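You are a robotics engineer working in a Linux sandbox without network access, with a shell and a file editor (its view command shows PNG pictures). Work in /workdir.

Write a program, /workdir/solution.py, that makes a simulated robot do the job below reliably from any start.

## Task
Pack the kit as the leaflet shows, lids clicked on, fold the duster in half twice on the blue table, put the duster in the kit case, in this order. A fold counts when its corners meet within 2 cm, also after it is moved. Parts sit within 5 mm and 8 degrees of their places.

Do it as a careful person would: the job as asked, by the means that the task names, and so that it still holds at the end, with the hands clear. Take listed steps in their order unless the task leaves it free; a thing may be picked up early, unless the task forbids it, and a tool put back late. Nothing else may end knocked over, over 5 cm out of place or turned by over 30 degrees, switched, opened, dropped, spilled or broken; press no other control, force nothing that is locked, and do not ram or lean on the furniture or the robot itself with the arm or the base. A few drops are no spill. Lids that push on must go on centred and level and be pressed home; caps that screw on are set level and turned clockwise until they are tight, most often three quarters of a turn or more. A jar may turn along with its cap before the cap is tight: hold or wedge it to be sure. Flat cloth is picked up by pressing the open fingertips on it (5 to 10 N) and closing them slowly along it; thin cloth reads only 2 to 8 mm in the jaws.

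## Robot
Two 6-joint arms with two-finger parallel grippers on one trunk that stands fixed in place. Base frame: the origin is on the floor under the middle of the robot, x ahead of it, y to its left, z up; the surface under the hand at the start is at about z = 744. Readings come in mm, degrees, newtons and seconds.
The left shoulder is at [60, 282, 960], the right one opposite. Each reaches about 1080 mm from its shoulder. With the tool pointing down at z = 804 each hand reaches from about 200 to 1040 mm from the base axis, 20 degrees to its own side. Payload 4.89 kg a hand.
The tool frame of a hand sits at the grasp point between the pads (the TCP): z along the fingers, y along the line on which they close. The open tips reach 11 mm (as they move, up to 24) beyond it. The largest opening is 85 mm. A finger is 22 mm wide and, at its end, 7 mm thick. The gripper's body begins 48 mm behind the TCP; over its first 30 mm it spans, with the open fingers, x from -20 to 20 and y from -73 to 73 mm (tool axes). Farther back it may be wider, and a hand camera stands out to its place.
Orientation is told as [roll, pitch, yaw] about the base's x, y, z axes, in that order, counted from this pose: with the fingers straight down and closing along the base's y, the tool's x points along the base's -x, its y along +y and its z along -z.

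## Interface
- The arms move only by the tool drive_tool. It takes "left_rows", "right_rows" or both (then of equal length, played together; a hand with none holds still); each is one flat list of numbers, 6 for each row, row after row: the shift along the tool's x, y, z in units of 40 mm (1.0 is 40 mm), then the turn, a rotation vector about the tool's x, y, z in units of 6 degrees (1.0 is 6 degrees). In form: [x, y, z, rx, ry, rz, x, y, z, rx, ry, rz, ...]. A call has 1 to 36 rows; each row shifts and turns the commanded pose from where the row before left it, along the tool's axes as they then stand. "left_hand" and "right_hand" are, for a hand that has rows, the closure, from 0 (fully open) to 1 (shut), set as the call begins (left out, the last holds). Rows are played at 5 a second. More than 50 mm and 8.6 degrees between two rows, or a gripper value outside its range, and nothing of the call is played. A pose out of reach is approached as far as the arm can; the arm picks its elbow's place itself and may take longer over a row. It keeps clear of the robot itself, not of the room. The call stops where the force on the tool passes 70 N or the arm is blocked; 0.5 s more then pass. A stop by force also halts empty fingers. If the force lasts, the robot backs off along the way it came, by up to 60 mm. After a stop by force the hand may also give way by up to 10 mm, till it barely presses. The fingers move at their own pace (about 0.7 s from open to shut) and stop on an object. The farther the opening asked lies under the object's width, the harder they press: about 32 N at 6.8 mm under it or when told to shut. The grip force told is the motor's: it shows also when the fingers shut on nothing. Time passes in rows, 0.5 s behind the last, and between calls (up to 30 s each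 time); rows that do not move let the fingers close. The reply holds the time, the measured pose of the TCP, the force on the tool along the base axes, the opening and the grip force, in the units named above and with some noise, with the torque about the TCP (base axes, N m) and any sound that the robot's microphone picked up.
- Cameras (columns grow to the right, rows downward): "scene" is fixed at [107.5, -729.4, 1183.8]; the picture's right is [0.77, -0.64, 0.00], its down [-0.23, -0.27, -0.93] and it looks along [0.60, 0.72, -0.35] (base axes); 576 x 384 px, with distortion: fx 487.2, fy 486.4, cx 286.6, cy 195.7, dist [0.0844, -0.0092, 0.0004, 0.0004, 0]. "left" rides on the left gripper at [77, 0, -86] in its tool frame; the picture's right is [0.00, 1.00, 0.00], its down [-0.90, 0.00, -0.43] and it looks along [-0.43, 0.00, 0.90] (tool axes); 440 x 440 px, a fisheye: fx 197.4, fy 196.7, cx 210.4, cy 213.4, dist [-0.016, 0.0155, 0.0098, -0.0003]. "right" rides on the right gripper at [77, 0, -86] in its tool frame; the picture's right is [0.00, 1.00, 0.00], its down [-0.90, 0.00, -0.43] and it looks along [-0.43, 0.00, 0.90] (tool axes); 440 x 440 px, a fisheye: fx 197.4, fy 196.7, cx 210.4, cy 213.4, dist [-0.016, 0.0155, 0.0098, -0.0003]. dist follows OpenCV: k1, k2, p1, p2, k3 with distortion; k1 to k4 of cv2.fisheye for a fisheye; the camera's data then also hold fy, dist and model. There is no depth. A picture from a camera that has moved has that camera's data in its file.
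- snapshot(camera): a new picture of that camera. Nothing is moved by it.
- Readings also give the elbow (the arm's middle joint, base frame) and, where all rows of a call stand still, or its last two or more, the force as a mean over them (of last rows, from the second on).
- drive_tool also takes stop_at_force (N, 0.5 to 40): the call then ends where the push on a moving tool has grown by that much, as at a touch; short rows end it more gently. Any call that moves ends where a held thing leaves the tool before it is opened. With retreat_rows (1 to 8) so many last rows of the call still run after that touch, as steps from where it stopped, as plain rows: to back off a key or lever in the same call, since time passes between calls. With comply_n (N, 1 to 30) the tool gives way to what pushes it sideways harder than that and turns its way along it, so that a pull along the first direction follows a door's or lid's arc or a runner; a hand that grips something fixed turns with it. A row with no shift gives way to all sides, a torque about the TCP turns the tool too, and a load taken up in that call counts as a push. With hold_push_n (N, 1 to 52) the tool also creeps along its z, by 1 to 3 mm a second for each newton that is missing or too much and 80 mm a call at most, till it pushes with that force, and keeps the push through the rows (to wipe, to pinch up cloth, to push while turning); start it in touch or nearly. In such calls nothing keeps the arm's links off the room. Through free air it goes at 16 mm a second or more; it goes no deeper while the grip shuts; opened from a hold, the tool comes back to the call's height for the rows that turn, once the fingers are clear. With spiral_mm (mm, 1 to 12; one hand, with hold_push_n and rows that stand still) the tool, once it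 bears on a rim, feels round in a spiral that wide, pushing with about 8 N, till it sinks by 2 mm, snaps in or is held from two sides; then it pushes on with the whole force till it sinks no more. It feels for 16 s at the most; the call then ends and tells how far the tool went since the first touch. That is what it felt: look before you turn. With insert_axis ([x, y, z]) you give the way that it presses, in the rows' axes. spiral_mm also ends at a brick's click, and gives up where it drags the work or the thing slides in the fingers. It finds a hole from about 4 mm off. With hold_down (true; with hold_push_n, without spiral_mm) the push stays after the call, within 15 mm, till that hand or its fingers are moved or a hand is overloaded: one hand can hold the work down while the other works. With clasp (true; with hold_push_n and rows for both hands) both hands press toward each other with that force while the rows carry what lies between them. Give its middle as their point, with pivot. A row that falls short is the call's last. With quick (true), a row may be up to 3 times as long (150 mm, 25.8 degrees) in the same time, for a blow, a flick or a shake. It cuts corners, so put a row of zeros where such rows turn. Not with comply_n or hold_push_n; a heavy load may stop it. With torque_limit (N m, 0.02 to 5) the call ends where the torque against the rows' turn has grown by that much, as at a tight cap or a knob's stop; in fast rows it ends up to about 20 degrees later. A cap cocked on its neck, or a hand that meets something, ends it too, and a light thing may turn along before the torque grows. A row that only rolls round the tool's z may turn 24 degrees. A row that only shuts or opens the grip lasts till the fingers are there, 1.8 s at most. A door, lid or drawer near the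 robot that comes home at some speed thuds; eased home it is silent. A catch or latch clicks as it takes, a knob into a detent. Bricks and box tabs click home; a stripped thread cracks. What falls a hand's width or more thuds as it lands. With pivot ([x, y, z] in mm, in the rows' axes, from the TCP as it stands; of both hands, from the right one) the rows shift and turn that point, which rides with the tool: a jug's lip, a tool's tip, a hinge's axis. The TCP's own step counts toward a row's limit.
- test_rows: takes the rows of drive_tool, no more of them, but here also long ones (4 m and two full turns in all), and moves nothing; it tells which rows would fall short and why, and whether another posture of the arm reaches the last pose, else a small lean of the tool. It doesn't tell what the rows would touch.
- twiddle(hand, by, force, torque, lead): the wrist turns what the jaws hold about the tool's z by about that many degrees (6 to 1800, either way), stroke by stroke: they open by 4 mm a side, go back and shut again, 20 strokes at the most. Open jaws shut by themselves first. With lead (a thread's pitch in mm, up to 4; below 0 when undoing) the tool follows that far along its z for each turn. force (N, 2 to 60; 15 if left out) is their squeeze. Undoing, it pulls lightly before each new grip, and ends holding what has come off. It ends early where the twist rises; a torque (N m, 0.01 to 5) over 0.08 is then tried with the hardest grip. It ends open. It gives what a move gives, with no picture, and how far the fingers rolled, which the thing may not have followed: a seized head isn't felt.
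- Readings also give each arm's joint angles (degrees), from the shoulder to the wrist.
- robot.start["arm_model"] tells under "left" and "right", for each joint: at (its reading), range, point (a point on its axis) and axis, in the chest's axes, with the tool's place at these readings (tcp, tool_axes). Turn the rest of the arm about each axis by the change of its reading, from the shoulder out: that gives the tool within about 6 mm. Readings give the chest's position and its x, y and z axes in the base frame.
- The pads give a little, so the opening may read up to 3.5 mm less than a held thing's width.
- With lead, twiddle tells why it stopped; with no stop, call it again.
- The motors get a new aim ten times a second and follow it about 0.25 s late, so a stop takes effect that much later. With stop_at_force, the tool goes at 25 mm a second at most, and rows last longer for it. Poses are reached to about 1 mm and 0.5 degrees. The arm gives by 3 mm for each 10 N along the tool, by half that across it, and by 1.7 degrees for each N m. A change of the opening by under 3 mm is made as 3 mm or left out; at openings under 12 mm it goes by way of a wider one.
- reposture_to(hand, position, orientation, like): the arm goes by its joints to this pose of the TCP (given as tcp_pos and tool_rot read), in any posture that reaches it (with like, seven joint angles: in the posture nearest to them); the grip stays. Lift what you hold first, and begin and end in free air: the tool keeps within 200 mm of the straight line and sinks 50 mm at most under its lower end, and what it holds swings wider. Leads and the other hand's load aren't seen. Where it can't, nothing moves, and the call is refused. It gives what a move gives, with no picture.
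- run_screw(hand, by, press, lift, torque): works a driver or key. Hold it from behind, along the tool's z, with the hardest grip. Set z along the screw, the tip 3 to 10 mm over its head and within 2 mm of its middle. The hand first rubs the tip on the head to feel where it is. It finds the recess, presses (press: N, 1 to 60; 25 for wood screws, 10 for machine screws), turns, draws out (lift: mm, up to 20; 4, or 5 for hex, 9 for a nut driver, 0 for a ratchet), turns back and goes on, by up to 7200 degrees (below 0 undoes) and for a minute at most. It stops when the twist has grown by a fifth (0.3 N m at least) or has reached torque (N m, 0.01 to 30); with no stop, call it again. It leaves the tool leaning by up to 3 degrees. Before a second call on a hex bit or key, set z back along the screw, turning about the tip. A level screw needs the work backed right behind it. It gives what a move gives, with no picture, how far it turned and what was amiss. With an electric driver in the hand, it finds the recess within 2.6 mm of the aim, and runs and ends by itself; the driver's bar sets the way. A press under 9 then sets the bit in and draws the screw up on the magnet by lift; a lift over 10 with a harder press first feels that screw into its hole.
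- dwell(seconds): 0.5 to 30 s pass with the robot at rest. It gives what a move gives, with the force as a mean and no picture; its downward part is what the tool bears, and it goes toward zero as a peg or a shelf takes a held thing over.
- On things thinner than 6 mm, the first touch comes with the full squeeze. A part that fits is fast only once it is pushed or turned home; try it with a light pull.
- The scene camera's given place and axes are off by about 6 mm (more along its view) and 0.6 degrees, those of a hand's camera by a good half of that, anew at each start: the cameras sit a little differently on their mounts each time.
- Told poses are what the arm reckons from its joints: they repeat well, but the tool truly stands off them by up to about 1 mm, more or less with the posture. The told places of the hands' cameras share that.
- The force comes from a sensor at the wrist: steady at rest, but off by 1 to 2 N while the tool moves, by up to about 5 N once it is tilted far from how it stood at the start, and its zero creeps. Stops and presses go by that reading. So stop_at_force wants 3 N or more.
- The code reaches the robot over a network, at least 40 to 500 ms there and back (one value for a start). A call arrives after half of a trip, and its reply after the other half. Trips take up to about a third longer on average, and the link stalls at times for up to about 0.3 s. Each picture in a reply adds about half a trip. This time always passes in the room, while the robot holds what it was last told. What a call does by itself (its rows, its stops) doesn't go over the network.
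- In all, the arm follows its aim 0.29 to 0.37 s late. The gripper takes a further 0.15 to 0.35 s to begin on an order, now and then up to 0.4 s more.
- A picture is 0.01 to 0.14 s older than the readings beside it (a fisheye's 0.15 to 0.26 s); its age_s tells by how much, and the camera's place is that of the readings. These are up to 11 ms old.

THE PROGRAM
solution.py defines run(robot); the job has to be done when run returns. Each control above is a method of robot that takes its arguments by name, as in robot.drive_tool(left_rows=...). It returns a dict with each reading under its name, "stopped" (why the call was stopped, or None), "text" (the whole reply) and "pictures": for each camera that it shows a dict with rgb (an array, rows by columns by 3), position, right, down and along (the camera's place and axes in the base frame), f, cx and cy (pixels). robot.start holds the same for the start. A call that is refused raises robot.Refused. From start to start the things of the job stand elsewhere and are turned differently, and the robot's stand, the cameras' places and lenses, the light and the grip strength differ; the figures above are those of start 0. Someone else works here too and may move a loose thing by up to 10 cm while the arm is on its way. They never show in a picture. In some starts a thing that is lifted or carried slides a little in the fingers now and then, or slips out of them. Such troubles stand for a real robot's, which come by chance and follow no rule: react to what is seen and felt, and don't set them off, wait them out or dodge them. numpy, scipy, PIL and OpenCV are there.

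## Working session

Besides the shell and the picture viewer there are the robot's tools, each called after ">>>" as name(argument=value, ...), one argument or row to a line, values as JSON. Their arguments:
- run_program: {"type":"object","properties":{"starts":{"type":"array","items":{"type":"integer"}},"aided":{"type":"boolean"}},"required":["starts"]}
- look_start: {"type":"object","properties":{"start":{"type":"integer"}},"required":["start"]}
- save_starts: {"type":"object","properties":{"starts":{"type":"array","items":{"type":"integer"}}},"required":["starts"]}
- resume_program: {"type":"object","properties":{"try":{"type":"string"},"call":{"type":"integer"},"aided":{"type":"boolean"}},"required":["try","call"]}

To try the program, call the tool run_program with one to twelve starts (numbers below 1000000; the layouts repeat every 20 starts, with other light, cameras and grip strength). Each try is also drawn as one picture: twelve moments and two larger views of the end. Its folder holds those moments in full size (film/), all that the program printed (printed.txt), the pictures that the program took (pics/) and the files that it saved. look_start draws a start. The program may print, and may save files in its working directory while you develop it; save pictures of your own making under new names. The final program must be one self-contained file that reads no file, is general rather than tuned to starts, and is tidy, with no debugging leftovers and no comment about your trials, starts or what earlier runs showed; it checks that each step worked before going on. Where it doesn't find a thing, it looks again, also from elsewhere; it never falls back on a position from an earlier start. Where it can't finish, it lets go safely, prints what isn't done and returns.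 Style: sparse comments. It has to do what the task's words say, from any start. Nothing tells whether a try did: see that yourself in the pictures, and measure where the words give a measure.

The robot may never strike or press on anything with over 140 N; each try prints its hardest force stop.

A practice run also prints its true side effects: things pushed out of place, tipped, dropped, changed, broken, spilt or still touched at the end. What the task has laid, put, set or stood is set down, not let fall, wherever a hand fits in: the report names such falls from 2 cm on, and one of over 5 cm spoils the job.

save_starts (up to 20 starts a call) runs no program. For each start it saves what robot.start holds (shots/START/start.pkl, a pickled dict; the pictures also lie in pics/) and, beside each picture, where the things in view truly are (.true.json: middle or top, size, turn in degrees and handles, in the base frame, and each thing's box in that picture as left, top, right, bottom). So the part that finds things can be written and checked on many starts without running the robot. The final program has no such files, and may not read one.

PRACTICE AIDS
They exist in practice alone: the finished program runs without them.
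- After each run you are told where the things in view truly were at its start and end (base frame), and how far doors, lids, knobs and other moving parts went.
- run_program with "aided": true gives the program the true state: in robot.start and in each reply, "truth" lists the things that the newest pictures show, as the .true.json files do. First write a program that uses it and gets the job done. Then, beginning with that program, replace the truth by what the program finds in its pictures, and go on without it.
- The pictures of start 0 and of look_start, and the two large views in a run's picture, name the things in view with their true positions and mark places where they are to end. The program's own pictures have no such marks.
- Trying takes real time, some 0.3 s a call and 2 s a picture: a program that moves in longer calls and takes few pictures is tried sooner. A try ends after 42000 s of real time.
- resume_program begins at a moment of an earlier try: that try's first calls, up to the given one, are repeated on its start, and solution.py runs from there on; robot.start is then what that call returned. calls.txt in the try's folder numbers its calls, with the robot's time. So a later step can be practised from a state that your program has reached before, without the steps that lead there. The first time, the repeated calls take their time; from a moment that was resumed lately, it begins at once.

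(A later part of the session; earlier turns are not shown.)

>>> run_program(
  starts=[201,202,203,204,205,206,207,208,209,210,211,212],
  aided=true,
)

```text
start 201: the program ran to its end; ended at 660 s after 258 calls; force stops 0; side effects: none; picture: runs/066_start201/film.png
truly, at the start (base frame, mm): kit case middle [504.0, -304.0, 755.0], turned -7.0 degrees; cleaner bottle middle [279.0, 344.0, 792.0], turned -115.0 degrees; suede brush middle [378.0, 441.0, 760.0], turned 18.0 degrees; brown cream jar middle [420.0, 230.0, 764.0], turned 57.0 degrees; black cream jar middle [583.0, 37.0, 764.0], turned -106.0 degrees; bottle cap middle [407.0, 552.0, 755.0], turned -115.0 degrees; brown jar lid middle [310.0, -22.0, 749.0], turned 93.0 degrees; black jar lid middle [431.0, -18.0, 749.0], turned 61.0 degrees; duster middle [544.0, 387.0, 764.0], its own corners [[471.0, 454.0, 746.0], [528.0, 376.0, 743.0], [500.0, 349.0, 780.0], [600.0, 489.0, 743.0]], 28% lying open; blue table top [592.0, 63.0, 743.0], turned -93.0 degrees; kit case top [499.0, -352.0, 747.0], turned -7.0 degrees; kit leaflet middle [813.0, -101.0, 869.0], turned -89.0 degrees
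truly, at the end (base frame, mm): kit case middle [504.0, -302.0, 755.0], turned -7.0 degrees; cleaner bottle middle [409.0, -186.0, 803.0], turned -168.0 degrees; suede brush middle [624.0, -213.0, 770.0], turned 173.0 degrees; brown cream jar middle [478.0, -193.0, 774.0], turned 0.0 degrees; black cream jar middle [553.0, -202.0, 774.0], turned -126.0 degrees; bottle cap middle [409.0, -186.0, 845.0], turned -174.0 degrees; brown jar lid middle [478.0, -193.0, 793.0], turned 47.0 degrees; black jar lid middle [553.0, -202.0, 793.0], turned 20.0 degrees; duster middle [544.0, 387.0, 764.0], its own corners [[471.0, 454.0, 746.0], [528.0, 376.0, 743.0], [500.0, 349.0, 780.0], [600.0, 489.0, 743.0]], 28% lying open; blue table top [592.0, 63.0, 743.0], turned -93.0 degrees; kit case top [498.0, -350.0, 747.0], turned -7.0 degrees; kit leaflet middle [847.0, -107.0, 869.0], turned -93.0 degrees

start 202: the program ran to its end; ended at 699 s after 275 calls; force stops 0; side effects: none; picture: runs/066_start202/film.png
truly, at the start (base frame, mm): kit case middle [712.0, -408.0, 745.0], turned 97.0 degrees; cleaner bottle middle [577.0, 204.0, 778.0], turned 85.0 degrees; suede brush middle [664.0, 18.0, 749.0], turned -102.0 degrees; brown cream jar middle [645.0, -102.0, 752.0], turned 31.0 degrees; black cream jar middle [737.0, -158.0, 752.0], turned -174.0 degrees; bottle cap middle [537.0, 11.0, 744.0], turned 10.0 degrees; brown jar lid middle [645.0, -200.0, 739.0], turned 91.0 degrees; black jar lid middle [503.0, -232.0, 739.0], turned 75.0 degrees; duster middle [845.0, 79.0, 753.0], its own corners [[785.0, 152.0, 737.0], [833.0, 68.0, 734.0], [784.0, 50.0, 745.0], [906.0, 167.0, 734.0]], 23% lying open; blue table top [825.0, -175.0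, 733.0], turned -94.0 degrees; kit case top [756.0, -402.0, 737.0], turned 97.0 degrees; kit leaflet middle [997.0, -394.0, 864.0], turned -93.0 degrees
truly, at the end (base frame, mm): kit case middle [712.0, -408.0, 745.0], turned 97.0 degrees; cleaner bottle middle [631.0, -521.0, 788.0], turned -28.0 degrees; suede brush middle [603.0, -321.0, 759.0], turned 97.0 degrees; brown cream jar middle [623.0, -458.0, 762.0], turned 115.0 degrees; black cream jar middle [612.0, -387.0, 762.0], turned 99.0 degrees; bottle cap middle [631.0, -521.0, 828.0], turned 170.0 degrees; brown jar lid middle [623.0, -458.0, 780.0], turned 50.0 degrees; black jar lid middle [616.0, -387.0, 787.0], turned -28.0 degrees; duster middle [845.0, 79.0, 753.0], its own corners [[785.0, 152.0, 737.0], [833.0, 68.0, 734.0], [784.0, 50.0, 745.0], [906.0, 167.0, 734.0]], 23% lying open; blue table top [825.0, -175.0, 733.0], turned -94.0 degrees; kit case top [757.0, -402.0, 737.0], turned 97.0 degrees; kit leaflet middle [997.0, -394.0, 864.0], turned -93.0 degrees

start 203: the program ran to its end; ended at 749 s after 346 calls; force stops 0; side effects: none; picture: runs/066_start203/film.png
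truly, at the start (base frame, mm): kit case middle [630.0, -339.0, 753.0], turned 95.0 degrees; cleaner bottle middle [429.0, 44.0, 789.0], turned -155.0 degrees; suede brush middle [381.0, 329.0, 758.0], turned 108.0 degrees; brown cream jar middle [456.0, -87.0, 761.0], turned -97.0 degrees; black cream jar middle [603.0, 330.0, 761.0], turned 163.0 degrees; bottle cap middle [402.0, 228.0, 753.0], turned 24.0 degrees; brown jar lid middle [618.0, 1.0, 747.0], turned 149.0 degrees; black jar lid middle [674.0, -97.0, 747.0], turned 130.0 degrees; duster middle [660.0, 234.0, 761.0], its own corners [[582.0, 294.0, 747.0], [650.0, 224.0, 742.0], [615.0, 183.0, 764.0], [696.0, 334.0, 742.0]], 26% lying open; blue table top [680.0, -60.0, 741.0], turned -86.0 degrees; kit case top [677.0, -336.0, 745.0], turned 95.0 degrees; kit leaflet middle [927.0, -169.0, 868.0], turned -86.0 degrees
truly, at the end (base frame, mm): kit case middle [632.0, -339.0, 753.0], turned 95.0 degrees; cleaner bottle middle [541.0, -453.0, 799.0], turned 37.0 degrees; suede brush middle [525.0, -244.0, 768.0], turned 95.0 degrees; brown cream jar middle [535.0, -387.0, 771.0], turned 152.0 degrees; black cream jar middle [531.0, -312.0, 771.0], turned 110.0 degrees; bottle cap middle [541.0, -453.0, 840.0], turned 70.0 degrees; brown jar lid middle [756.0, -430.0, 751.0], turned -111.0 degrees; black jar lid middle [531.0, -312.0, 790.0], turned 59.0 degrees; duster middle [660.0, 234.0, 761.0], its own corners [[582.0, 296.0, 746.0], [650.0, 224.0, 742.0], [615.0, 183.0, 764.0], [696.0, 334.0, 742.0]], 27% lying open; blue table top [680.0, -60.0, 741.0], turned -86.0 degrees; kit case top [679.0, -335.0, 745.0], turned 95.0 degrees

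start 204: the program ran to its end; ended at 839 s after 292 calls; force stops 0; side effects: none; picture: runs/066_start204/film.png
truly, at the start (base frame, mm): kit case middle [803.0, -214.0, 752.0], turned -158.0 degrees; cleaner bottle middle [645.0, 476.0, 788.0], turned 167.0 degrees; suede brush middle [594.0, 182.0, 757.0], turned -117.0 degrees; brown cream jar middle [841.0, 65.0, 760.0], turned -145.0 degrees; black cream jar middle [601.0, 4.0, 760.0], turned -58.0 degrees; bottle cap middle [648.0, 271.0, 752.0], turned 152.0 degrees; brown jar lid middle [715.0, 41.0, 746.0], turned -133.0 degrees; black jar lid middle [720.0, 459.0, 746.0], turned -165.0 degrees; duster middle [897.0, 207.0, 759.0], its own corners [[814.0, 250.0, 747.0], [884.0, 214.0, 741.0], [859.0, 152.0, 761.0], [931.0, 322.0, 741.0]], 26% lying open; blue table top [917.0, -38.0, 740.0], turned -84.0 degrees; kit case top [785.0, -171.0, 744.0], turned -158.0 degrees
truly, at the end (base frame, mm): kit case middle [806.0, -214.0, 752.0], turned -158.0 degrees; cleaner bottle middle [943.0, -268.0, 798.0], turned 150.0 degrees; suede brush middle [748.0, -346.0, 767.0], turned 22.0 degrees; brown cream jar middle [882.0, -293.0, 770.0], turned -150.0 degrees; black cream jar middle [813.0, -322.0, 770.0], turned -41.0 degrees; bottle cap middle [943.0, -268.0, 840.0], turned -108.0 degrees; brown jar lid middle [882.0, -293.0, 789.0], turned -137.0 degrees; black jar lid middle [813.0, -322.0, 789.0], turned 109.0 degrees; duster middle [897.0, 207.0, 759.0], its own corners [[814.0, 250.0, 747.0], [884.0, 214.0, 741.0], [859.0, 152.0, 761.0], [931.0, 322.0, 741.0]], 26% lying open; blue table top [917.0, -38.0, 740.0], turned -84.0 degrees; kit case top [788.0,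 -170.0, 744.0], turned -158.0 degrees; kit leaflet middle [1101.0, -231.0, 873.0], turned -81.0 degrees

start 205: the program ran to its end; ended at 743 s after 288 calls; force stops 0; side effects: none; picture: runs/066_start205/film.png
truly, at the start (base frame, mm): kit case middle [730.0, -323.0, 745.0], turned 95.0 degrees; cleaner bottle middle [535.0, 423.0, 780.0], turned 145.0 degrees; suede brush middle [744.0, 88.0, 750.0], turned 158.0 degrees; brown cream jar middle [726.0, -58.0, 753.0], turned 168.0 degrees; black cream jar middle [679.0, 221.0, 753.0], turned -53.0 degrees; bottle cap middle [618.0, 407.0, 745.0], turned 0.0 degrees; brown jar lid middle [670.0, 303.0, 739.0], turned 174.0 degrees; black jar lid middle [575.0, 9.0, 739.0], turned 84.0 degrees; duster middle [862.0, 288.0, 752.0], its own corners [[774.0, 338.0, 740.0], [855.0, 296.0, 734.0], [915.0, 146.0, 734.0], [893.0, 404.0, 734.0]], 33% lying open; blue table top [850.0, 19.0, 733.0], turned -84.0 degrees; kit case top [775.0, -319.0, 737.0], turned 95.0 degrees
truly, at the end (base frame, mm): kit case middle [733.0, -323.0, 745.0], turned 95.0 degrees; cleaner bottle middle [646.0, -431.0, 789.0], turned 23.0 degrees; suede brush middle [627.0, -231.0, 759.0], turned -85.0 degrees; brown cream jar middle [639.0, -368.0, 763.0], turned 96.0 degrees; black cream jar middle [635.0, -298.0, 763.0], turned -155.0 degrees; bottle cap middle [646.0, -431.0, 829.0], turned -125.0 degrees; brown jar lid middle [639.0, -368.0, 781.0], turned 73.0 degrees; black jar lid middle [635.0, -298.0, 781.0], turned -52.0 degrees; duster middle [862.0, 288.0, 752.0], its own corners [[774.0, 338.0, 740.0], [855.0, 296.0, 734.0], [915.0, 146.0, 734.0], [893.0, 404.0, 734.0]], 33% lying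 open; blue table top [850.0, 19.0, 733.0], turned -84.0 degrees; kit case top [778.0, -319.0, 737.0], turned 95.0 degrees

start 206: the program ran to its end; ended at 712 s after 302 calls; force stops 0; side effects: kit bottle cap on the floor; picture: runs/066_start206/film.png
truly, at the start (base frame, mm): kit case middle [736.0, -411.0, 753.0], turned -15.0 degrees; cleaner bottle middle [554.0, 195.0, 788.0], turned 93.0 degrees; suede brush middle [692.0, 367.0, 757.0], turned -170.0 degrees; brown cream jar middle [692.0, -157.0, 761.0], turned -114.0 degrees; black cream jar middle [554.0, -20.0, 761.0], turned -108.0 degrees; bottle cap middle [480.0, 231.0, 752.0], turned 124.0 degrees; brown jar lid middle [587.0, 303.0, 747.0], turned 95.0 degrees; black jar lid middle [646.0, 43.0, 747.0], turned 107.0 degrees; duster middle [791.0, 165.0, 761.0], its own corners [[713.0, 216.0, 742.0], [781.0, 158.0, 741.0], [747.0, 128.0, 757.0], [832.0, 274.0, 741.0]], 25% lying open; blue table top [805.0, -46.0, 741.0], turned -85.0 degrees; kit case top [724.0, -456.0, 745.0], turned -15.0 degrees
truly, at the end (base frame, mm): kit case middle [736.0, -411.0, 753.0], turned -16.0 degrees; cleaner bottle middle [663.0, -286.0, 798.0], turned 28.0 degrees; suede brush middle [860.0, -343.0, 767.0], turned -16.0 degrees; brown cream jar middle [726.0, -304.0, 771.0], turned -152.0 degrees; black cream jar middle [796.0, -323.0, 771.0], turned -133.0 degrees; bottle cap middle [111.0, -392.0, 13.0], turned 134.0 degrees; brown jar lid middle [726.0, -304.0, 789.0], turned -8.0 degrees; black jar lid middle [796.0, -323.0, 789.0], turned 63.0 degrees; duster middle [802.0, 187.0, 761.0], its own corners [[708.0, 213.0, 742.0], [782.0, 159.0, 744.0], [775.0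, 136.0, 770.0], [826.0, 296.0, 741.0]], 24% lying open; blue table top [805.0, -46.0, 741.0], turned -85.0 degrees; kit case top [723.0, -455.0, 745.0], turned -16.0 degrees

start 207: the program ran to its end; ended at 610 s after 226 calls; force stops 0; side effects: none; picture: runs/066_start207/film.png
truly, at the start (base frame, mm): kit case middle [747.0, -373.0, 743.0], turned -81.0 degrees; cleaner bottle middle [664.0, 186.0, 779.0], turned 75.0 degrees; suede brush middle [721.0, 383.0, 747.0], turned -25.0 degrees; brown cream jar middle [549.0, 202.0, 751.0], turned 132.0 degrees; black cream jar middle [541.0, 287.0, 751.0], turned 95.0 degrees; bottle cap middle [650.0, 126.0, 742.0], turned -114.0 degrees; brown jar lid middle [595.0, -40.0, 737.0], turned -45.0 degrees; black jar lid middle [536.0, 51.0, 737.0], turned 121.0 degrees; duster middle [862.0, 164.0, 750.0], its own corners [[805.0, 236.0, 734.0], [861.0, 168.0, 731.0], [818.0, 127.0, 745.0], [933.0, 254.0, 731.0]], 25% lying open; blue table top [839.0, -59.0, 730.0], turned -92.0 degrees; kit case top [700.0, -381.0, 734.0], turned -81.0 degrees
truly, at the end (base frame, mm): kit case middle [748.0, -371.0, 743.0], turned -81.0 degrees; cleaner bottle middle [834.0, -248.0, 789.0], turned -53.0 degrees; suede brush middle [866.0, -457.0, 758.0], turned -81.0 degrees; brown cream jar middle [844.0, -314.0, 761.0], turned 20.0 degrees; black cream jar middle [855.0, -390.0, 761.0], turned -38.0 degrees; bottle cap middle [834.0, -248.0, 831.0], turned 136.0 degrees; brown jar lid middle [844.0, -314.0, 780.0], turned -149.0 degrees; black jar lid middle [855.0, -390.0, 780.0], turned 46.0 degrees; duster middle [862.0, 164.0, 750.0], its own corners [[805.0, 236.0, 734.0],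 [861.0, 168.0, 731.0], [818.0, 127.0, 745.0], [933.0, 254.0, 731.0]], 25% lying open; blue table top [839.0, -59.0, 730.0], turned -92.0 degrees; kit case top [701.0, -379.0, 734.0], turned -81.0 degrees; kit leaflet middle [1046.0, -240.0, 861.0], turned -93.0 degrees

start 208: the program ran to its end; ended at 844 s after 339 calls; force stops 0; side effects: none; picture: runs/066_start208/film.png
truly, at the start (base frame, mm): kit case middle [808.0, -438.0, 746.0], turned 91.0 degrees; cleaner bottle middle [576.0, 128.0, 782.0], turned -59.0 degrees; suede brush middle [765.0, 136.0, 751.0], turned -177.0 degrees; brown cream jar middle [650.0, 271.0, 754.0], turned -29.0 degrees; black cream jar middle [593.0, -83.0, 754.0], turned 130.0 degrees; bottle cap middle [675.0, 361.0, 746.0], turned -76.0 degrees; brown jar lid middle [830.0, -49.0, 740.0], turned -102.0 degrees; black jar lid middle [726.0, -200.0, 740.0], turned -19.0 degrees; duster middle [908.0, 220.0, 753.0], its own corners [[838.0, 286.0, 742.0], [893.0, 203.0, 735.0], [858.0, 168.0, 740.0], [951.0, 316.0, 735.0]], 25% lying open; blue table top [881.0, -82.0, 734.0], turned -94.0 degrees; kit case top [854.0, -437.0, 738.0], turned 91.0 degrees
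truly, at the end (base frame, mm): kit case middle [813.0, -436.0, 746.0], turned 90.0 degrees; cleaner bottle middle [714.0, -540.0, 792.0], turned 140.0 degrees; suede brush middle [712.0, -335.0, 761.0], turned 90.0 degrees; black cream jar middle [713.0, -402.0, 764.0], turned 20.0 degrees; bottle cap middle [714.0, -540.0, 833.0], turned 162.0 degrees; brown jar lid middle [713.0, -477.0, 783.0], turned 168.0 degrees; black jar lid middle [713.0, -402.0, 783.0], turned -92.0 degrees; duster middle [908.0, 220.0, 753.0], its own corners [[838.0, 286.0, 742.0], [893.0, 203.0, 735.0], [858.0, 168.0, 740.0], [951.0, 316.0, 735.0]], 25% lying open; blue table top [881.0, -82.0, 734.0], turned -94.0 degrees; kit case top [859.0, -436.0, 738.0], turned 90.0 degrees; kit leaflet middle [1063.0, -313.0, 869.0], turned -81.0 degrees

start 209: the program ran to its end; ended at 578 s after 221 calls; force stops 0; side effects: none; picture: runs/066_start209/film.png
truly, at the start (base frame, mm): kit case middle [749.0, -574.0, 743.0], turned -57.0 degrees; cleaner bottle middle [697.0, 325.0, 776.0], turned -17.0 degrees; suede brush middle [757.0, 147.0, 747.0], turned 136.0 degrees; brown cream jar middle [688.0, -169.0, 751.0], turned 131.0 degrees; black cream jar middle [862.0, -329.0, 751.0], turned 67.0 degrees; bottle cap middle [702.0, 37.0, 743.0], turned -23.0 degrees; brown jar lid middle [644.0, 127.0, 737.0], turned -42.0 degrees; black jar lid middle [703.0, -54.0, 737.0], turned 151.0 degrees; duster middle [926.0, 136.0, 751.0], its own corners [[864.0, 214.0, 736.0], [911.0, 132.0, 732.0], [906.0, 8.0, 732.0], [1027.0, 215.0, 732.0]], 30% lying open; blue table top [880.0, -178.0, 732.0], turned -96.0 degrees; kit case top [712.0, -599.0, 735.0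], turned -57.0 degrees
truly, at the end (base frame, mm): kit case middle [749.0, -574.0, 743.0], turned -57.0 degrees; cleaner bottle middle [774.0, -439.0, 786.0], turned -99.0 degrees; suede brush middle [881.0, -602.0, 757.0], turned 123.0 degrees; brown cream jar middle [807.0, -490.0, 760.0], turned 64.0 degrees; black cream jar middle [845.0, -547.0, 760.0], turned 14.0 degrees; bottle cap middle [774.0, -439.0, 825.0], turned 72.0 degrees; brown jar lid middle [807.0, -490.0, 778.0], turned -100.0 degrees; black jar lid middle [845.0, -547.0, 778.0], turned 55.0 degrees; duster middle [926.0, 136.0, 751.0], its own corners [[864.0, 214.0, 736.0], [911.0, 132.0, 732.0], [906.0, 8.0, 732.0], [1027.0, 215.0, 732.0]], 30% lying open; blue table top [880.0, -178.0, 732.0], turned -96.0 degrees; kit case top [712.0, -599.0, 735.0], turned -57.0 degrees; kit leaflet middle [1089.0, -413.0, 866.0], turned -98.0 degrees

start 210: the program ran to its end; ended at 750 s after 283 calls; force stops 0; side effects: none; picture: runs/066_start210/film.png
truly, at the start (base frame, mm): kit case middle [776.0, -389.0, 749.0], turned -47.0 degrees; cleaner bottle middle [815.0, 259.0, 784.0], turned -83.0 degrees; suede brush middle [675.0, 145.0, 754.0], turned -141.0 degrees; brown cream jar middle [636.0, 274.0, 757.0], turned -126.0 degrees; black cream jar middle [678.0, -36.0, 757.0], turned 0.0 degrees; bottle cap middle [766.0, 82.0, 749.0], turned 27.0 degrees; brown jar lid middle [629.0, -123.0, 743.0], turned 58.0 degrees; black jar lid middle [803.0, -130.0, 743.0], turned 141.0 degrees; duster middle [895.0, 204.0, 759.0], its own corners [[823.0, 280.0, 750.0], [867.0, 192.0, 738.0], [851.0, 152.0, 772.0], [910.0, 313.0, 739.0]], 25% lying open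; blue table top [898.0, -140.0, 737.0], turned -92.0 degrees; kit case top [743.0, -420.0, 741.0], turned -47.0 degrees
truly, at the end (base frame, mm): kit case middle [776.0, -390.0, 749.0], turned -47.0 degrees; cleaner bottle middle [778.0, -247.0, 794.0], turned -122.0 degrees; suede brush middle [918.0, -393.0, 764.0], turned 133.0 degrees; brown cream jar middle [822.0, -293.0, 767.0], turned 168.0 degrees; black cream jar middle [873.0, -347.0, 767.0], turned -73.0 degrees; bottle cap middle [778.0, -247.0, 835.0], turned 109.0 degrees; brown jar lid middle [822.0, -293.0, 785.0], turned -5.0 degrees; black jar lid middle [873.0, -347.0, 785.0], turned 53.0 degrees; duster middle [894.0, 204.0, 758.0], its own corners [[820.0, 266.0, 765.0], [867.0, 192.0, 738.0], [851.0, 152.0, 772.0], [910.0, 313.0, 739.0]], 25% lying open; blue table top [898.0, -140.0, 737.0], turned -92.0 degrees; kit case top [743.0, -421.0, 741.0], turned -47.0 degrees; kit leaflet middle [1109.0, -361.0, 867.0], turned -95.0 degrees

start 211: the program ran to its end; ended at 709 s after 324 calls; force stops 0; side effects: none; picture: runs/066_start211/film.png
truly, at the start (base frame, mm): kit case middle [829.0, -319.0, 759.0], turned -122.0 degrees; cleaner bottle middle [648.0, 203.0, 792.0], turned 61.0 degrees; suede brush middle [710.0, 194.0, 763.0], turned 15.0 degrees; brown cream jar middle [692.0, -85.0, 766.0], turned -27.0 degrees; black cream jar middle [658.0, 335.0, 766.0], turned 94.0 degrees; bottle cap middle [743.0, 89.0, 758.0], turned 86.0 degrees; brown jar lid middle [846.0, 37.0, 753.0], turned -19.0 degrees; black jar lid middle [695.0, -1.0, 753.0], turned -149.0 degrees; duster middle [916.0, 178.0, 767.0], its own corners [[825.0, 244.0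, 755.0], [890.0, 173.0, 749.0], [920.0, 99.0, 772.0], [960.0, 289.0, 748.0]], 32% lying open; blue table top [913.0, -49.0, 747.0], turned -88.0 degrees; kit case top [792.0, -296.0, 751.0], turned -122.0 degrees
truly, at the end (base frame, mm): kit case middle [829.0, -319.0, 759.0], turned -122.0 degrees; cleaner bottle middle [961.0, -286.0, 801.0], turned 76.0 degrees; suede brush middle [668.0, 123.0, 763.0], turned 30.0 degrees; brown cream jar middle [927.0, -338.0, 776.0], turned 6.0 degrees; black cream jar middle [893.0, -395.0, 776.0], turned 84.0 degrees; bottle cap middle [961.0, -286.0, 839.0], turned 117.0 degrees; brown jar lid middle [927.0, -338.0, 793.0], turned -28.0 degrees; black jar lid middle [893.0, -395.0, 793.0], turned -49.0 degrees; duster middle [916.0, 178.0, 767.0], its own corners [[825.0, 244.0, 755.0], [890.0, 173.0, 749.0], [920.0, 99.0, 772.0], [960.0, 289.0, 748.0]], 32% lying open; blue table top [913.0, -49.0, 747.0], turned -88.0 degrees; kit case top [793.0, -296.0, 751.0], turned -122.0 degrees; kit leaflet middle [1145.0, -194.0, 875.0], turned -85.0 degrees

start 212: the program ran to its end; ended at 706 s after 268 calls; force stops 0; side effects: none; picture: runs/066_start212/film.png
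truly, at the start (base frame, mm): kit case middle [756.0, -90.0, 745.0], turned -144.0 degrees; cleaner bottle middle [613.0, 278.0, 777.0], turned 52.0 degrees; suede brush middle [744.0, 566.0, 749.0], turned 68.0 degrees; brown cream jar middle [639.0, 149.0, 752.0], turned -116.0 degrees; black cream jar middle [541.0, 294.0, 752.0], turned 170.0 degrees; bottle cap middle [499.0, 534.0, 744.0], turned 34.0 degrees; brown jar lid middle [632.0, 442.0, 739.0], turned 56.0 degrees; black jar lid middle [536.0, 385.0, 739.0], turned 42.0 degrees; duster middle [885.0, 432.0, 753.0], its own corners [[797.0, 468.0, 743.0], [870.0, 416.0, 738.0], [848.0, 374.0, 738.0], [907.0, 543.0, 734.0]], 25% lying open; blue table top [866.0, 133.0, 733.0], turned -84.0 degrees; kit case top [730.0, -55.0, 737.0], turned -144.0 degrees
truly, at the end (base frame, mm): kit case middle [758.0, -89.0, 745.0], turned -144.0 degrees; cleaner bottle middle [892.0, -107.0, 787.0], turned 154.0 degrees; suede brush middle [736.0, -218.0, 758.0], turned 36.0 degrees; brown cream jar middle [843.0, -142.0, 761.0], turned -115.0 degrees; black cream jar middle [788.0, -184.0, 761.0], turned -143.0 degrees; bottle cap middle [892.0, -107.0, 825.0], turned 34.0 degrees; brown jar lid middle [843.0, -142.0, 779.0], turned 102.0 degrees; black jar lid middle [788.0, -184.0, 779.0], turned 99.0 degrees; duster middle [885.0, 432.0, 753.0], its own corners [[797.0, 468.0, 743.0], [870.0, 416.0, 738.0], [848.0, 374.0, 738.0], [907.0, 543.0, 734.0]], 25% lying open; blue table top [866.0, 133.0, 733.0], turned -84.0 degrees; kit case top [732.0, -54.0, 737.0], turned -144.0 degrees; kit leaflet middle [1059.0, 44.0, 862.0], turned -80.0 degrees
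```

```bash
cd /workdir; cp dev/exp.py dev/exp_tumble.py; for k in 201 202 203 204 205 206 207 208 209 210 211 212; do echo "== $k: $(grep -E '^(TUMBLE|TROUBLE|LOST|FACE)' runs/066_start$k/log.txt | sed -E 's/^FACE ([a-z ]+) ([0-9.-]+) .*/\1:\2/; s/^TUMBLE /T-/; s/^TROUBLE [a-z]+ (jar |lid )?/!/; s/^LOST.*true tilt ([0-9.]+) foot ([0-9.-]+).*/lost(\1,\2)/' | sed -E 's/black /k/; s/brown /b/; s/\.0$//' | uniq | tr '\n' ' ' | cut -c1-900)"; done
```

```text
== 201: kjar:0 T-kjar kjar:180 kjar:0 !the kjar is not where it was lost(0,1.57) kjar:0 bjar:0 klid:0 blid:0 brush:0 T-brush brush:85 brush:0 cap:0 T-cap !a hand did not get where it was sent lost(0,1.57) cap:0 
== 202: kjar:0 bjar:0 T-bjar !the fingers missed the bjar lost(90,-9.15) bjar:0 !stopped in row 10 (right hand): the held thing left the tool; the commanded pose is now the measured one lost(0,0.85) bjar:0 klid:0 T-klid klid:116 blid:0 brush:0 T-brush brush:85 T-brush brush:174 brush:85 brush:0 cap:0 !the cap is not home lost(0,0.85) cap:0 
== 203: kjar:0 !stopped in row 5 (left hand): the held thing left the tool; the commanded pose is now the measured one lost(0,0.43) kjar:0 bjar:0 klid:0 blid:0 T-blid !stopped in row 18 (right hand): the held thing left the tool; the commanded pose is now the measured one lost(180,4.43) blid:180 !the fingers met something at the blid lost(180,4.43) blid:180 !the fingers met something at the blid lost(180,4.43) blid:180 !the fingers missed the blid lost(180,4.43) blid:180 !the fingers met something at the blid lost(180,4.43) blid:180 !the fingers met something at the blid lost(180,4.43) blid:180 !the fingers met something at the blid lost(180,4.43) blid:180 !the fingers met something at the blid lost(180,4.43) blid:180 !the fingers met something at the blid TROUBLE FAILED blid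 the fingers met something at the brown lid brush:0 !the bottle is not where it was lost(0,0.43) !stopped in row 22 (right
== 204: kjar:0 T-kjar kjar:180 kjar:0 bjar:0 klid:0 blid:0 brush:0 T-brush brush:85 brush:0 cap:0 T-cap cap:180 cap:0 
== 205: kjar:0 !the kjar is not where it was lost(0,0.3) kjar:0 bjar:0 T-bjar bjar:180 bjar:0 klid:0 T-klid klid:180 klid:0 blid:0 brush:0 T-brush brush:85 T-brush brush:175 brush:85 brush:0 cap:0 
== 206: kjar:0 bjar:0 klid:0 blid:0 T-blid blid:180 blid:0 !the blid is not where it was lost(0,0.66) blid:0 brush:0 !the bottle is not where it was lost(0,0.66) cap:0 T-cap !stopped in row 12 (right hand): the arm was blocked (hand on something outside); the commanded pose is now the measured one !stopped in row 10 (right hand): the held thing left the tool; the commanded pose is now the measured one lost(89,-4.34) !stopped in row 19 (right hand): the held thing left the tool; the commanded pose is now the measured one lost(89,-742.34) !the fingers missed the cap lost(89,-742.34) !the cap was not found lost(89,-742.34) !the cap is not where it was lost(89,-742.34) !the cap is not where it was lost(89,-742.34) !the fingers met something at the cap lost(89,-742.34) !the cap was not found TROUBLE FAILED cap the cap was not found 
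== 207: kjar:0 T-kjar kjar:180 kjar:0 bjar:0 klid:0 blid:0 brush:0 T-brush brush:85 brush:0 cap:0 T-cap !stopped in row 15 (right hand): the arm was blocked (hand on something outside); the commanded pose is now the measured one lost(0,-0.93) cap:0 
== 208: kjar:0 bjar:0 T-bjar bjar:180 bjar:0 klid:0 T-klid !stopped in row 31 (right hand): the held thing left the tool; the commanded pose is now the measured one lost(180,2.06) klid:180 klid:0 blid:0 !the blid is not where it was lost(0,2.06) blid:0 brush:0 T-brush brush:85 T-brush brush:176 brush:85 brush:0 !stopped in row 4 (right hand): the held thing left the tool; the commanded pose is now the measured one lost(0,12.06) !the bottle does not go in lost(0,2.06) cap:0 
== 209: kjar:0 bjar:0 klid:0 blid:0 T-blid blid:180 blid:0 brush:0 !the bottle is not where it was lost(0,1.85) cap:0 T-cap cap:0 
== 210: kjar:0 T-kjar !the fingers met something at the kjar lost(0,-0.44) kjar:0 bjar:0 klid:0 blid:0 brush:0 T-brush brush:85 brush:0 cap:0 T-cap cap:180 !stopped in row 6 (right hand): the held thing left the tool; the commanded pose is now the measured one lost(180,-0.44) cap:180 cap:0 
== 211: kjar:0 !stopped in row 22 (left hand): the held thing left the tool; the commanded pose is now the measured one lost(0,1.14) kjar:0 bjar:0 T-bjar !the fingers missed the bjar lost(0,1.14) bjar:0 klid:0 T-klid klid:180 klid:0 blid:0 brush:0 T-brush brush:85 T-brush !the brush is not where it was lost(180,1.14) brush:180 !the fingers met something at the brush lost(180,1.14) brush:180 !the fingers met something at the brush lost(180,1.14) brush:180 !the fingers met something at the brush lost(180,1.14) !the brush was not found lost(180,1.14) brush:180 !the fingers met something at the brush lost(180,1.14) !the brush was not found lost(180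,1.14) brush:180 !the fingers met something at the brush lost(180,1.14) brush:180 !the fingers met something at the brush TROUBLE FAILED brush the fingers met something at the brush cap:0 
== 212: kjar:0 bjar:0 klid:0 blid:0 T-blid blid:180 blid:0 brush:0 !the bottle is not where it was lost(0,0.22) cap:0 T-cap cap:180 cap:0 
```

```bash
cd /workdir; f=runs/066_start202/log.txt; n=$(grep -n 'TUMBLE black lid' $f | cut -d: -f1); sed -n "$n,$((n+48))p" $f | cut -c1-230
```

```text
TUMBLE black lid
    250.9 right_han=0.19 r [492.8, -231.6, 816.8] [0.1, -42.9, -3.2] F[0.2, -1.2, 0.7] w69.3
    254.3 stop_at_f=6.00 r [493.4, -232.0, 757.2] [0.1, -42.9, -3.3] F[0.2, -1.4, 0.6] w69.3
    255.9 right_han=0.54 r [493.3, -232.0, 757.3] [0.1, -42.9, -3.3] F[0.0, -1.4, 1.0] w49.2
    262.5 r [731.1, -692.9, 789.6] [0.5, 72.9, -120.7] F[-0.8, -3.2, 0.2] w49.2
    265.7 stop_at_f=4.00 r [730.7, -693.0, 758.7] [0.2, 72.8, -121.0] F[-2.6, -0.2, 4.8] w49.2 stopped in row 13 (right hand): the force on the tool changed by as much as was asked; the commanded pose now 
    267.1 right_han=0.19 r [730.8, -693.1, 758.6] [0.2, 72.8, -121.0] F[-1.1, -2.6, 0.6] w70.0
    269.0 r [696.2, -751.0, 778.9] [0.2, 72.8, -121.1] F[-0.6, -2.9, -0.4] w70.0
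    272.4 r [740.0, -676.9, 957.4] [0.0, 0.1, -121.3] F[0.1, -0.8, -0.1] w70.0
    276.1 right_han=0.19 r [780.6, -725.6, 887.1] [0.3, 0.1, -32.6] F[0.1, -0.1, 0.0] w70.0
  #37 right
PICK right black lid [-10.42 -16.11] 1.0 1.0
FACE black lid 116 [ 0.   -0.02 -0.03 -0.04 -0.05 -0.08 -0.11 -0.14 -0.16 -0.22 -0.3  -0.28 -0.1 ]
    278.5 r [742.3, -694.6, 778.1] [-0.1, 0.1, -33.0] F[0.0, -0.3, 0.0] w70.0
  #38 right
PICK right black lid [-11.53 -16.38] 0.98 0.98
FACE black lid 116 [ 0.    0.03  0.02  0.01 -0.   -0.02 -0.08 -0.15 -0.19 -0.25 -0.41 -0.2  -0.06]
    280.6 stop_at_f=6.00 r [742.3, -694.2, 756.1] [-0.1, 0.1, -33.0] F[0.5, 0.1, 0.4] w70.0
    282.1 right_han=0.54 r [742.3, -694.2, 756.2] [-0.1, 0.1, -33.0] F[0.3, 0.1, 0.7] w49.2
    287.2 r [612.0, -387.2, 830.3] [0.3, 0.1, -82.5] F[0.2, -0.7, -0.3] w48.8
  #39 right
track [ 0.36 -0.36  0.19] 0.77
HELD black lid [ 0.17 -0.07  0.66] 179
    288.6 r [613.4, -390.3, 824.1] [-0.1, -0.2, -82.5] F[0.1, -0.1, -0.1] w48.8
    291.1 stop_at_f=4.00 r [613.1, -389.5, 805.3] [-0.1, -0.2, -82.5] F[0.1, 0.1, 1.0] w48.8 stopped in row 9 (right hand): the force on the tool changed by as much as was asked; the commanded pose now l
high black lid 8.34
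    308.4 hold_push=10.00 spiral_mm=3.00 r [614.0, -392.6, 805.2] [0.1, -0.1, -83.1] F[2.2, 1.1, 8.5] w48.8 the right tool went since the first touch: [0.6, -2.9, -0.1]
spiral black lid [ 0.95 -3.54  8.24]
    325.4 hold_push=10.00 spiral_mm=6.00 r [615.2, -386.6, 804.9] [0.0, -0.2, -82.6] F[-3.3, -0.2, 9.7] w48.8 the right tool went since the first touch: [1.3, 6.0, 0.0]
spiral black lid [2.11 2.42 7.94]
    327.2 right_han=0.32 r [615.3, -386.6, 805.0] [0.1, -0.2, -82.6] F[-0.4, -0.5, -0.1] w58.7
    328.5 r [615.3, -386.4, 828.6] [0.1, -0.2, -82.6] F[0.2, -0.3, -0.3] w58.7
    330.3 right_han=1.00 r [615.3, -386.4, 828.5] [0.1, -0.2, -82.6] F[0.2, -0.2, -0.4] w0.0
    332.8 stop_at_f=4.00 r [615.6, -387.0, 808.3] [0.1, -0.2, -82.6] F[0.3, -0.5, 0.7] w0.0 stopped in row 9 (right hand): the force on the tool changed by as much as was asked; the commanded pose now l
top black lid -1.39
    335.2 hold_push=35.00 r [617.4, -386.9, 806.6] [0.4, 0.0, -82.6] F[-3.1, -0.6, 34.2] w0.0
pressed black lid 35 [ 2.22 -0.4  -3.09] False
    337.6 hold_push=52.00 r [619.1, -387.0, 806.4] [0.8, -0.1, -82.6] F[-3.4, -1.8, 51.8] w0.0
pressed black lid 52 [ 4.09 -0.52 -3.29] False
    339.0 r [616.0, -386.6, 821.3] [-0.1, 0.1, -82.6] F[0.2, -0.4, -0.7] w0.0
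  #40 right
DONE black lid [2.9  3.1  7.68] 180
    341.9 right_han=0.19 r [689.1, -240.3, 887.6] [-0.1, -0.2, -41.6] F[0.1, -0.6, -0.3] w70.0
  #41 right
PICK right brown lid [-0.58  0.64] 0.98 0.79
FACE brown lid 0 [ 0.   -0.   -0.01 -0.02 -0.02 -0.01 -0.01 -0.01 -0.01 -0.01 -0.01 -0.01 -0.  ]
    344.3 r [645.8, -199.4, 778.4] [0.0, 0.4, -41.7] F[0.0, -0.6, 0.3] w70.0
  #42 right
PICK right brown lid [-1.24  0.06] 0.99 0.76
```

```bash
cd /workdir; for k in 206 207; do f=runs/066_start$k/log.txt; n=$(grep -n 'TUMBLE cap' $f | cut -d: -f1); sed -n "$((n-1)),$((n+8))p" $f | cut -c1-230; done; f=runs/066_start206/log.txt; n=$(grep -n 'LOST cap' $f | head -1| cut -d: -f1); sed -n "$((n)),$((n+14))p" $f | cut -c1-230
```

```text
FACE cap 0 [ 0.   -0.   -0.   -0.   -0.   -0.   -0.    0.    0.   -0.   -0.02 -0.04 -0.09]
TUMBLE cap
    426.8 right_han=0.47 r [472.5, 221.1, 829.1] [0.2, -30.2, 47.2] F[1.0, -0.4, -0.3] w45.2
    429.9 stop_at_f=6.00 r [471.5, 221.7, 769.9] [0.0, -29.7, 47.3] F[0.9, -0.6, 0.1] w45.2
    431.2 right_han=0.83 r [471.5, 221.7, 769.9] [0.0, -29.7, 47.3] F[1.2, -0.5, 0.2] w24.8
    437.0 r [598.2, -113.6, 795.5] [0.4, 60.0, -70.5] F[1.2, -1.5, 0.6] w24.8
    439.9 stop_at_f=4.00 r [605.8, -113.0, 778.8] [4.1, 59.2, -67.3] F[0.2, -1.4, 1.0] w24.8 the right wrist leant on something, up to 81 N hardest press of base, trunk or arm so far: 81 N stops so far: 1 stopped in row 12 (right 
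TROUBLE cap stopped in row 12 (right hand): the arm was blocked (hand on something outside); the commanded pose is now the measured one
    442.6 r [605.1, -103.6, 810.4] [20.2, 14.2, -14.8] F[1.0, -1.7, 0.1] w14.4 the right wrist leant on something, up to 17 N hardest press of base, trunk or arm so far: 81 N stops so far: 1 stopped in row 10 (right hand): the hel
TROUBLE cap stopped in row 10 (right hand): the held thing left the tool; the commanded pose is now the measured one
FACE cap 0 [ 0.   -0.   -0.   -0.   -0.   -0.   -0.   -0.    0.    0.    0.   -0.02 -0.06]
TUMBLE cap
    514.4 right_han=0.46 r [640.3, 119.4, 820.1] [-0.1, -30.1, 33.0] F[1.3, -1.0, 2.0] w45.8
    517.9 stop_at_f=6.00 r [641.3, 119.9, 760.7] [-0.1, -30.2, 32.9] F[1.6, -0.8, 1.5] w45.8
    519.8 right_han=0.82 r [641.2, 119.8, 760.5] [-0.1, -30.1, 33.0] F[1.8, -1.2, 1.5] w25.5
    525.8 r [775.5, -68.2, 786.5] [-0.3, 60.0, -72.0] F[0.0, -3.4, 4.0] w25.5
    529.6 stop_at_f=4.00 r [781.6, -67.3, 768.8] [3.9, 59.4, -68.9] F[-0.8, -3.4, 4.4] w25.5 the right wrist leant on something, up to 76 N hardest press of base, trunk or arm so far: 75 N stops so far: 1 stopped in row 15 (right 
TROUBLE cap stopped in row 15 (right hand): the arm was blocked (hand on something outside); the commanded pose is now the measured one
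    534.2 r [780.2, -49.1, 802.6] [0.1, 0.5, 17.6] F[0.6, -0.1, 0.9] w25.5 the right wrist leant on something, up to 12 N hardest press of base, trunk or arm so far: 75 N stops so far: 1
    538.0 stop_at_f=4.00 r [780.1, -49.6, 768.5] [0.3, 0.1, 18.1] F[1.1, 0.0, 1.5] w25.5 hardest press of base, trunk or arm so far: 75 N stops so far: 1 stopped in row 14 (right hand): the force on the tool changed by as much as 
LOST cap true tilt 89 foot -4.34 casegap 117.49 [(1, 90, 0, 0.88), (1, 0, 0, 0.84)]
    472.8 l [431.1, 640.5, 1073.5] [-0.4, 0.0, -0.1] F[-0.3, 0.0, -0.1] w85.3 hardest press of base, trunk or arm so far: 81 N stops so far: 1
    475.8 right_han=0.47 r [730.2, -104.1, 899.8] [-0.1, -0.2, 14.7] F[0.0, -1.1, 0.6] w45.2 hardest press of base, trunk or arm so far: 81 N stops so far: 1
  #63 right
PICK right cap [ 0.46 -1.01] 0.99 0.98
    482.1 right_han=0.47 r [685.3, -112.9, 830.1] [0.0, -30.3, -152.6] F[-1.1, -1.4, 2.1] w45.2 hardest press of base, trunk or arm so far: 81 N stops so far: 1
    485.4 stop_at_f=6.00 r [685.3, -113.0, 769.7] [0.0, -29.7, -153.1] F[-0.3, -1.8, 1.7] w45.2 hardest press of base, trunk or arm so far: 81 N stops so far: 1
    486.9 right_han=0.83 r [685.4, -113.0, 769.9] [0.1, -29.6, -153.1] F[-0.3, -2.0, 2.4] w23.2 hardest press of base, trunk or arm so far: 81 N stops so far: 1
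    492.4 r [592.3, -17.1, 795.9] [-0.4, 60.1, -62.8] F[1.0, -1.4, 1.0] w23.2 hardest press of base, trunk or arm so far: 81 N stops so far: 1
    495.5 stop_at_f=4.00 r [592.3, -16.9, 766.7] [-0.6, 60.1, -62.9] F[1.4, -2.0, 2.5] w23.2 hardest press of base, trunk or arm so far: 81 N stops so far: 1 stopped in row 12 (right hand): the force on the tool changed by as much
    497.0 right_han=0.47 r [592.3, -16.9, 766.7] [-0.5, 60.1, -62.9] F[1.1, -2.0, 1.9] w45.2 hardest press of base, trunk or arm so far: 81 N stops so far: 1
    499.6 r [620.0, -70.6, 801.7] [-0.5, 60.1, -62.9] F[0.9, -1.7, 1.0] w45.2 hardest press of base, trunk or arm so far: 81 N stops so far: 1
    502.5 r [581.5, 1.9, 964.7] [0.1, 0.0, -62.7] F[-0.1, -0.9, 0.2] w45.2 hardest press of base, trunk or arm so far: 81 N stops so far: 1
    506.1 right_han=0.47 r [640.2, 21.7, 900.0] [-0.1, 0.2, 26.6] F[0.2, -1.3, 0.9] w45.2 hardest press of base, trunk or arm so far: 81 N stops so far: 1
  #64 right
```

```bash
cd /workdir; f=runs/066_start211/log.txt; n=$(grep -n 'LOST brush' $f | head -1| cut -d: -f1); sed -n "$((n)),$((n+8))p" $f | cut -c1-200; grep LOST.brush $f | cut -c1-200; f=runs/066_start206/log.txt; n=$(grep -n 'LOST cap' $f | head -1| cut -d: -f1); sed -n "$((n+15)),$((n+24))p" $f | cut -c1-130; for k in 202 211 210; do f=runs/066_start$k/log.txt; n=$(grep -n 'TUMBLE .* jar' $f | head -1| cut -d: -f1); sed -n "$((n)),$((n+4))p" $f | cut -c1-160; done; f=runs/066_start201/log.txt; n=$(grep -n 'TUMBLE cap' $f | head -1| cut -d: -f1); sed -n "$((n)),$((n+3))p" $f | cut -c1-260
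```

```text
LOST brush true tilt 180 foot 1.14 casegap 281.96 [(514, 90, 20, 0.39), (534, 90, 20, 0.37)]
    428.1 l [430.0, 639.2, 1079.8] [0.1, 0.1, 0.2] F[-0.1, 0.0, -0.2] w85.2
    432.9 right_han=0.43 r [970.4, -258.8, 897.8] [-4.4, -2.7, 60.1] F[0.0, -0.8, 0.5] w48.4
  #55 right
PICK right brush [ 263.28 -457.02] 0.46 0.24
FACE brush 180 [0.03 0.04]
    435.7 r [933.1, -332.2, 832.2] [0.0, 0.0, 89.9] F[-0.3, -0.6, 0.4] w48.4
  #56 right
PICK right brush [ 447.62 -267.6 ] 0.54 0.17
LOST brush true tilt 180 foot 1.14 casegap 281.96 [(514, 90, 20, 0.39), (534, 90, 20, 0.37)]
LOST brush true tilt 180 foot 1.14 casegap 282.08 [(530, 90, 20, 0.41), (530, 0, 20, 0.38)]
LOST brush true tilt 180 foot 1.14 casegap 282.02 [(514, 90, 20, 0.37)]
LOST brush true tilt 180 foot 1.14 casegap 281.83 []
LOST brush true tilt 180 foot 1.14 casegap 281.65 [(530, 90, 20, 0.43), (517, 90, 20, 0.39), (530, 0, 20, 0.39), (517, 0, 20, 0.38)]
LOST brush true tilt 180 foot 1.14 casegap 282.21 []
LOST brush true tilt 180 foot 1.14 casegap 282.02 [(518, 90, 20, 0.37)]
LOST brush true tilt 180 foot 1.14 casegap 282.07 [(531, 90, 20, 0.39)]
PICK right cap [-0.46 -0.18] 1.0 1.0
    512.5 right_han=0.47 r [595.7, 7.1, 829.0] [0.0, -29.8, -140.8] F[-0.3, -2.2, 1.8] w45.2 hardest press of base, trunk or arm s
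    515.6 stop_at_f=6.00 r [595.3, 6.7, 770.6] [-0.1, -29.7, -140.8] F[-0.4, -1.9, 1.8] w45.2 hardest press of base, trunk or arm 
    516.9 right_han=0.83 r [595.4, 6.9, 771.1] [0.2, -30.2, -141.4] F[0.0, -2.1, 3.6] w23.7 hardest press of base, trunk or arm so
    521.3 r [592.9, -16.9, 856.4] [-10.4, 55.0, -73.2] F[1.0, -2.1, 1.2] w14.4 hardest press of base, trunk or arm so far: 81 N st
TROUBLE cap stopped in row 19 (right hand): the held thing left the tool; the commanded pose is now the measured one
    522.6 l [431.6, 640.2, 1073.2] [-0.2, 0.1, -0.1] F[-0.4, 0.6, -0.4] w85.3 r [592.7, -17.1, 954.6] [-10.6, 54.9, -73.5] F[0.9, 
    526.5 left_hand=0.00 right_han=0.00 l [583.1, 501.0, 1035.7] [-0.2, 0.1, -0.1] F[-0.1, -0.1, -0.4] w85.3 r [687.0, -614.1, 103
  #65 left
  #66 right
TUMBLE brown jar
    70.6 right_han=0.22 r [639.5, -103.4, 819.4] [0.3, -30.2, 16.8] F[-0.3, -1.0, -0.1] w66.0
    73.8 stop_at_f=6.00 r [639.9, -103.8, 759.8] [0.1, -29.7, 16.5] F[0.1, -0.8, 0.3] w66.0
    75.4 right_han=0.57 r [639.9, -103.8, 759.9] [0.1, -29.7, 16.5] F[0.7, -1.3, 0.4] w46.5
    82.8 r [731.6, -692.4, 792.9] [0.4, 59.8, -120.9] F[-0.3, -1.9, -0.5] w46.5
TUMBLE brown jar
    129.9 right_han=0.24 r [688.4, -89.7, 833.9] [0.0, -30.0, 47.3] F[0.3, 0.1, 0.9] w65.2
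    133.3 stop_at_f=6.00 r [688.6, -89.7, 773.7] [0.2, -29.9, 47.2] F[0.9, -0.5, 2.1] w65.2
    134.8 right_han=0.59 r [688.0, -88.9, 776.8] [0.6, -30.3, 46.9] F[-1.1, 1.4, 8.3] w36.0
TROUBLE brown jar the fingers missed the brown jar
TUMBLE black jar
    43.5 right_han=0.21 r [672.2, -38.1, 825.8] [-0.3, -29.7, 21.2] F[1.2, 1.7, -1.2] w67.2
    46.8 stop_at_f=6.00 r [672.6, -37.7, 778.9] [0.4, -30.3, 20.9] F[1.1, 1.2, -0.3] w67.2 stopped in row 13 (right hand): the force on the tool changed by as m
TROUBLE black jar the fingers met something at the black jar
    48.4 l [432.5, 640.3, 1074.4] [0.0, 0.2, -0.4] F[1.0, 0.1, -0.7] w85.2 r [672.6, -37.3, 958.2] [0.2, -30.2, 21.0] F[1.3, 1.0, -1.7] w67.2
TUMBLE cap
    551.1 left_hand=0.46 l [397.4, 543.6, 882.7] [-0.1, -29.8, 42.2] F[-1.1, 0.4, 0.2] w46.8 left hand out of reach, approached as far as the arm can: row 5 (row 5: the arm would meet the robot's body; s
TROUBLE cap a hand did not get where it was sent
    552.4 l [396.7, 542.5, 962.7] [-0.2, -30.1, 42.7] F[-1.2, 0.6, -0.9] w46.8 r [428.7, -640.6, 1075.3] [0.0, -0.2, -0.3] F[1.1, -0.2, -1.1] w0.0
```

```bash
cd /workdir; cat > /tmp/face.py <<'EOF'
import glob,re,collections,numpy as np
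np.set_printoptions(precision=2,suppress=True,linewidth=200)
D=collections.defaultdict(list)
for f in sorted(glob.glob('runs/066_*/log.txt')):
    for l in open(f):
        m=re.match(r'FACE ([a-z ]+) ([0-9.]+) \[(.*)\]',l)
        if m: D[m[1],int(round(float(m[2])/90)*90)].append([float(x) for x in m[3].split()])
for k in sorted(D):
    a=np.array(D[k]); print(k,len(a)); print('   min',a.min(0)); print('   max',a.max(0))
    if k[0]=='brush' and k[1]: print(a.tolist())
EOF
python3 /tmp/face.py
```

```text
('black jar', 0) 36
   min [ 0.   -0.01 -0.02 -0.02 -0.02 -0.03 -0.03 -0.03 -0.02 -0.03 -0.04 -0.07 -0.21]
   max [0.   0.02 0.02 0.03 0.02 0.02 0.02 0.02 0.02 0.03 0.04 0.01 0.07]
('black jar', 180) 3
   min [ 0.   -0.   -0.01 -0.01 -0.02 -0.01  0.   -0.01 -0.    0.   -0.01 -0.01 -0.02]
   max [ 0.   -0.    0.01  0.02  0.01  0.01  0.01  0.01  0.02  0.01  0.    0.01  0.05]
('black lid', 0) 30
   min [ 0.   -0.01 -0.03 -0.03 -0.04 -0.05 -0.06 -0.08 -0.09 -0.12 -0.13 -0.15 -0.15]
   max [0.   0.01 0.02 0.03 0.05 0.07 0.08 0.07 0.08 0.08 0.08 0.09 0.09]
('black lid', 90) 2
   min [ 0.   -0.02 -0.03 -0.04 -0.05 -0.08 -0.11 -0.15 -0.19 -0.25 -0.41 -0.28 -0.1 ]
   max [ 0.    0.03  0.02  0.01 -0.   -0.02 -0.08 -0.14 -0.16 -0.22 -0.3  -0.2  -0.06]
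('black lid', 180) 3
   min [ 0.   -0.01 -0.01 -0.03 -0.04 -0.06 -0.09 -0.13 -0.16 -0.19 -0.24 -0.28 -0.19]
   max [ 0.    0.   -0.01 -0.02 -0.03 -0.05 -0.07 -0.1  -0.13 -0.15 -0.21 -0.26 -0.16]
('brown jar', 0) 36
   min [ 0.   -0.01 -0.02 -0.01 -0.01 -0.02 -0.02 -0.02 -0.02 -0.04 -0.06 -0.09 -0.18]
   max [ 0.    0.01  0.02  0.02  0.02  0.03  0.02  0.02  0.01  0.01  0.01 -0.01  0.02]
('brown jar', 180) 2
   min [ 0.   -0.   -0.01 -0.01  0.    0.   -0.01 -0.01 -0.01  0.   -0.    0.    0.01]
   max [ 0.   -0.   -0.   -0.    0.    0.   -0.   -0.01 -0.    0.   -0.    0.    0.03]
('brown lid', 0) 34
   min [ 0.   -0.01 -0.02 -0.02 -0.02 -0.03 -0.04 -0.04 -0.04 -0.05 -0.05 -0.05 -0.05]
   max [0.   0.01 0.02 0.02 0.02 0.02 0.03 0.04 0.07 0.08 0.09 0.09 0.1 ]
('brown lid', 180) 11
   min [ 0.   -0.02 -0.04 -0.06 -0.07 -0.11 -0.15 -0.19 -0.24 -0.3  -0.35 -0.33 -0.27]
   max [ 0.   -0.   -0.01 -0.03 -0.05 -0.08 -0.1  -0.12 -0.14 -0.17 -0.21 -0.21 -0.08]
('brush', 0) 42
   min [0. 0.]
   max [0.02 0.02]
('brush', 90) 11
   min [0. 0.]
   max [0.21 0.23]
[[0.21, 0.0], [0.01, 0.14], [0.17, 0.01], [0.01, 0.23], [0.0, 0.17], [0.21, 0.01], [0.14, 0.0], [0.11, 0.01], [0.0, 0.14], [0.01, 0.18], [0.09, 0.0]]
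('brush', 180) 15
   min [0.03 0.03]
   max [0.15 0.17]
[[0.11, 0.1], [0.1, 0.11], [0.08, 0.12], [0.03, 0.04], [0.06, 0.17], [0.04, 0.04], [0.14, 0.06], [0.03, 0.04], [0.11, 0.05], [0.04, 0.04], [0.14, 0.06], [0.03, 0.04], [0.15, 0.08], [0.05, 0.03], [0.06, 0.06]]
('cap', 0) 42
   min [ 0.   -0.01 -0.01 -0.01 -0.01 -0.02 -0.02 -0.03 -0.03 -0.03 -0.04 -0.05 -0.1 ]
   max [ 0.    0.    0.    0.01  0.01  0.01  0.01  0.01  0.01  0.02  0.02  0.02 -0.  ]
('cap', 180) 5
   min [ 0.   -0.02 -0.03 -0.05 -0.05 -0.04 -0.01  0.13  0.27  0.39  0.49  0.54  0.54]
   max [ 0.   -0.01 -0.02 -0.01  0.01  0.05  0.12  0.24  0.37  0.48  0.58  0.64  0.66]
```

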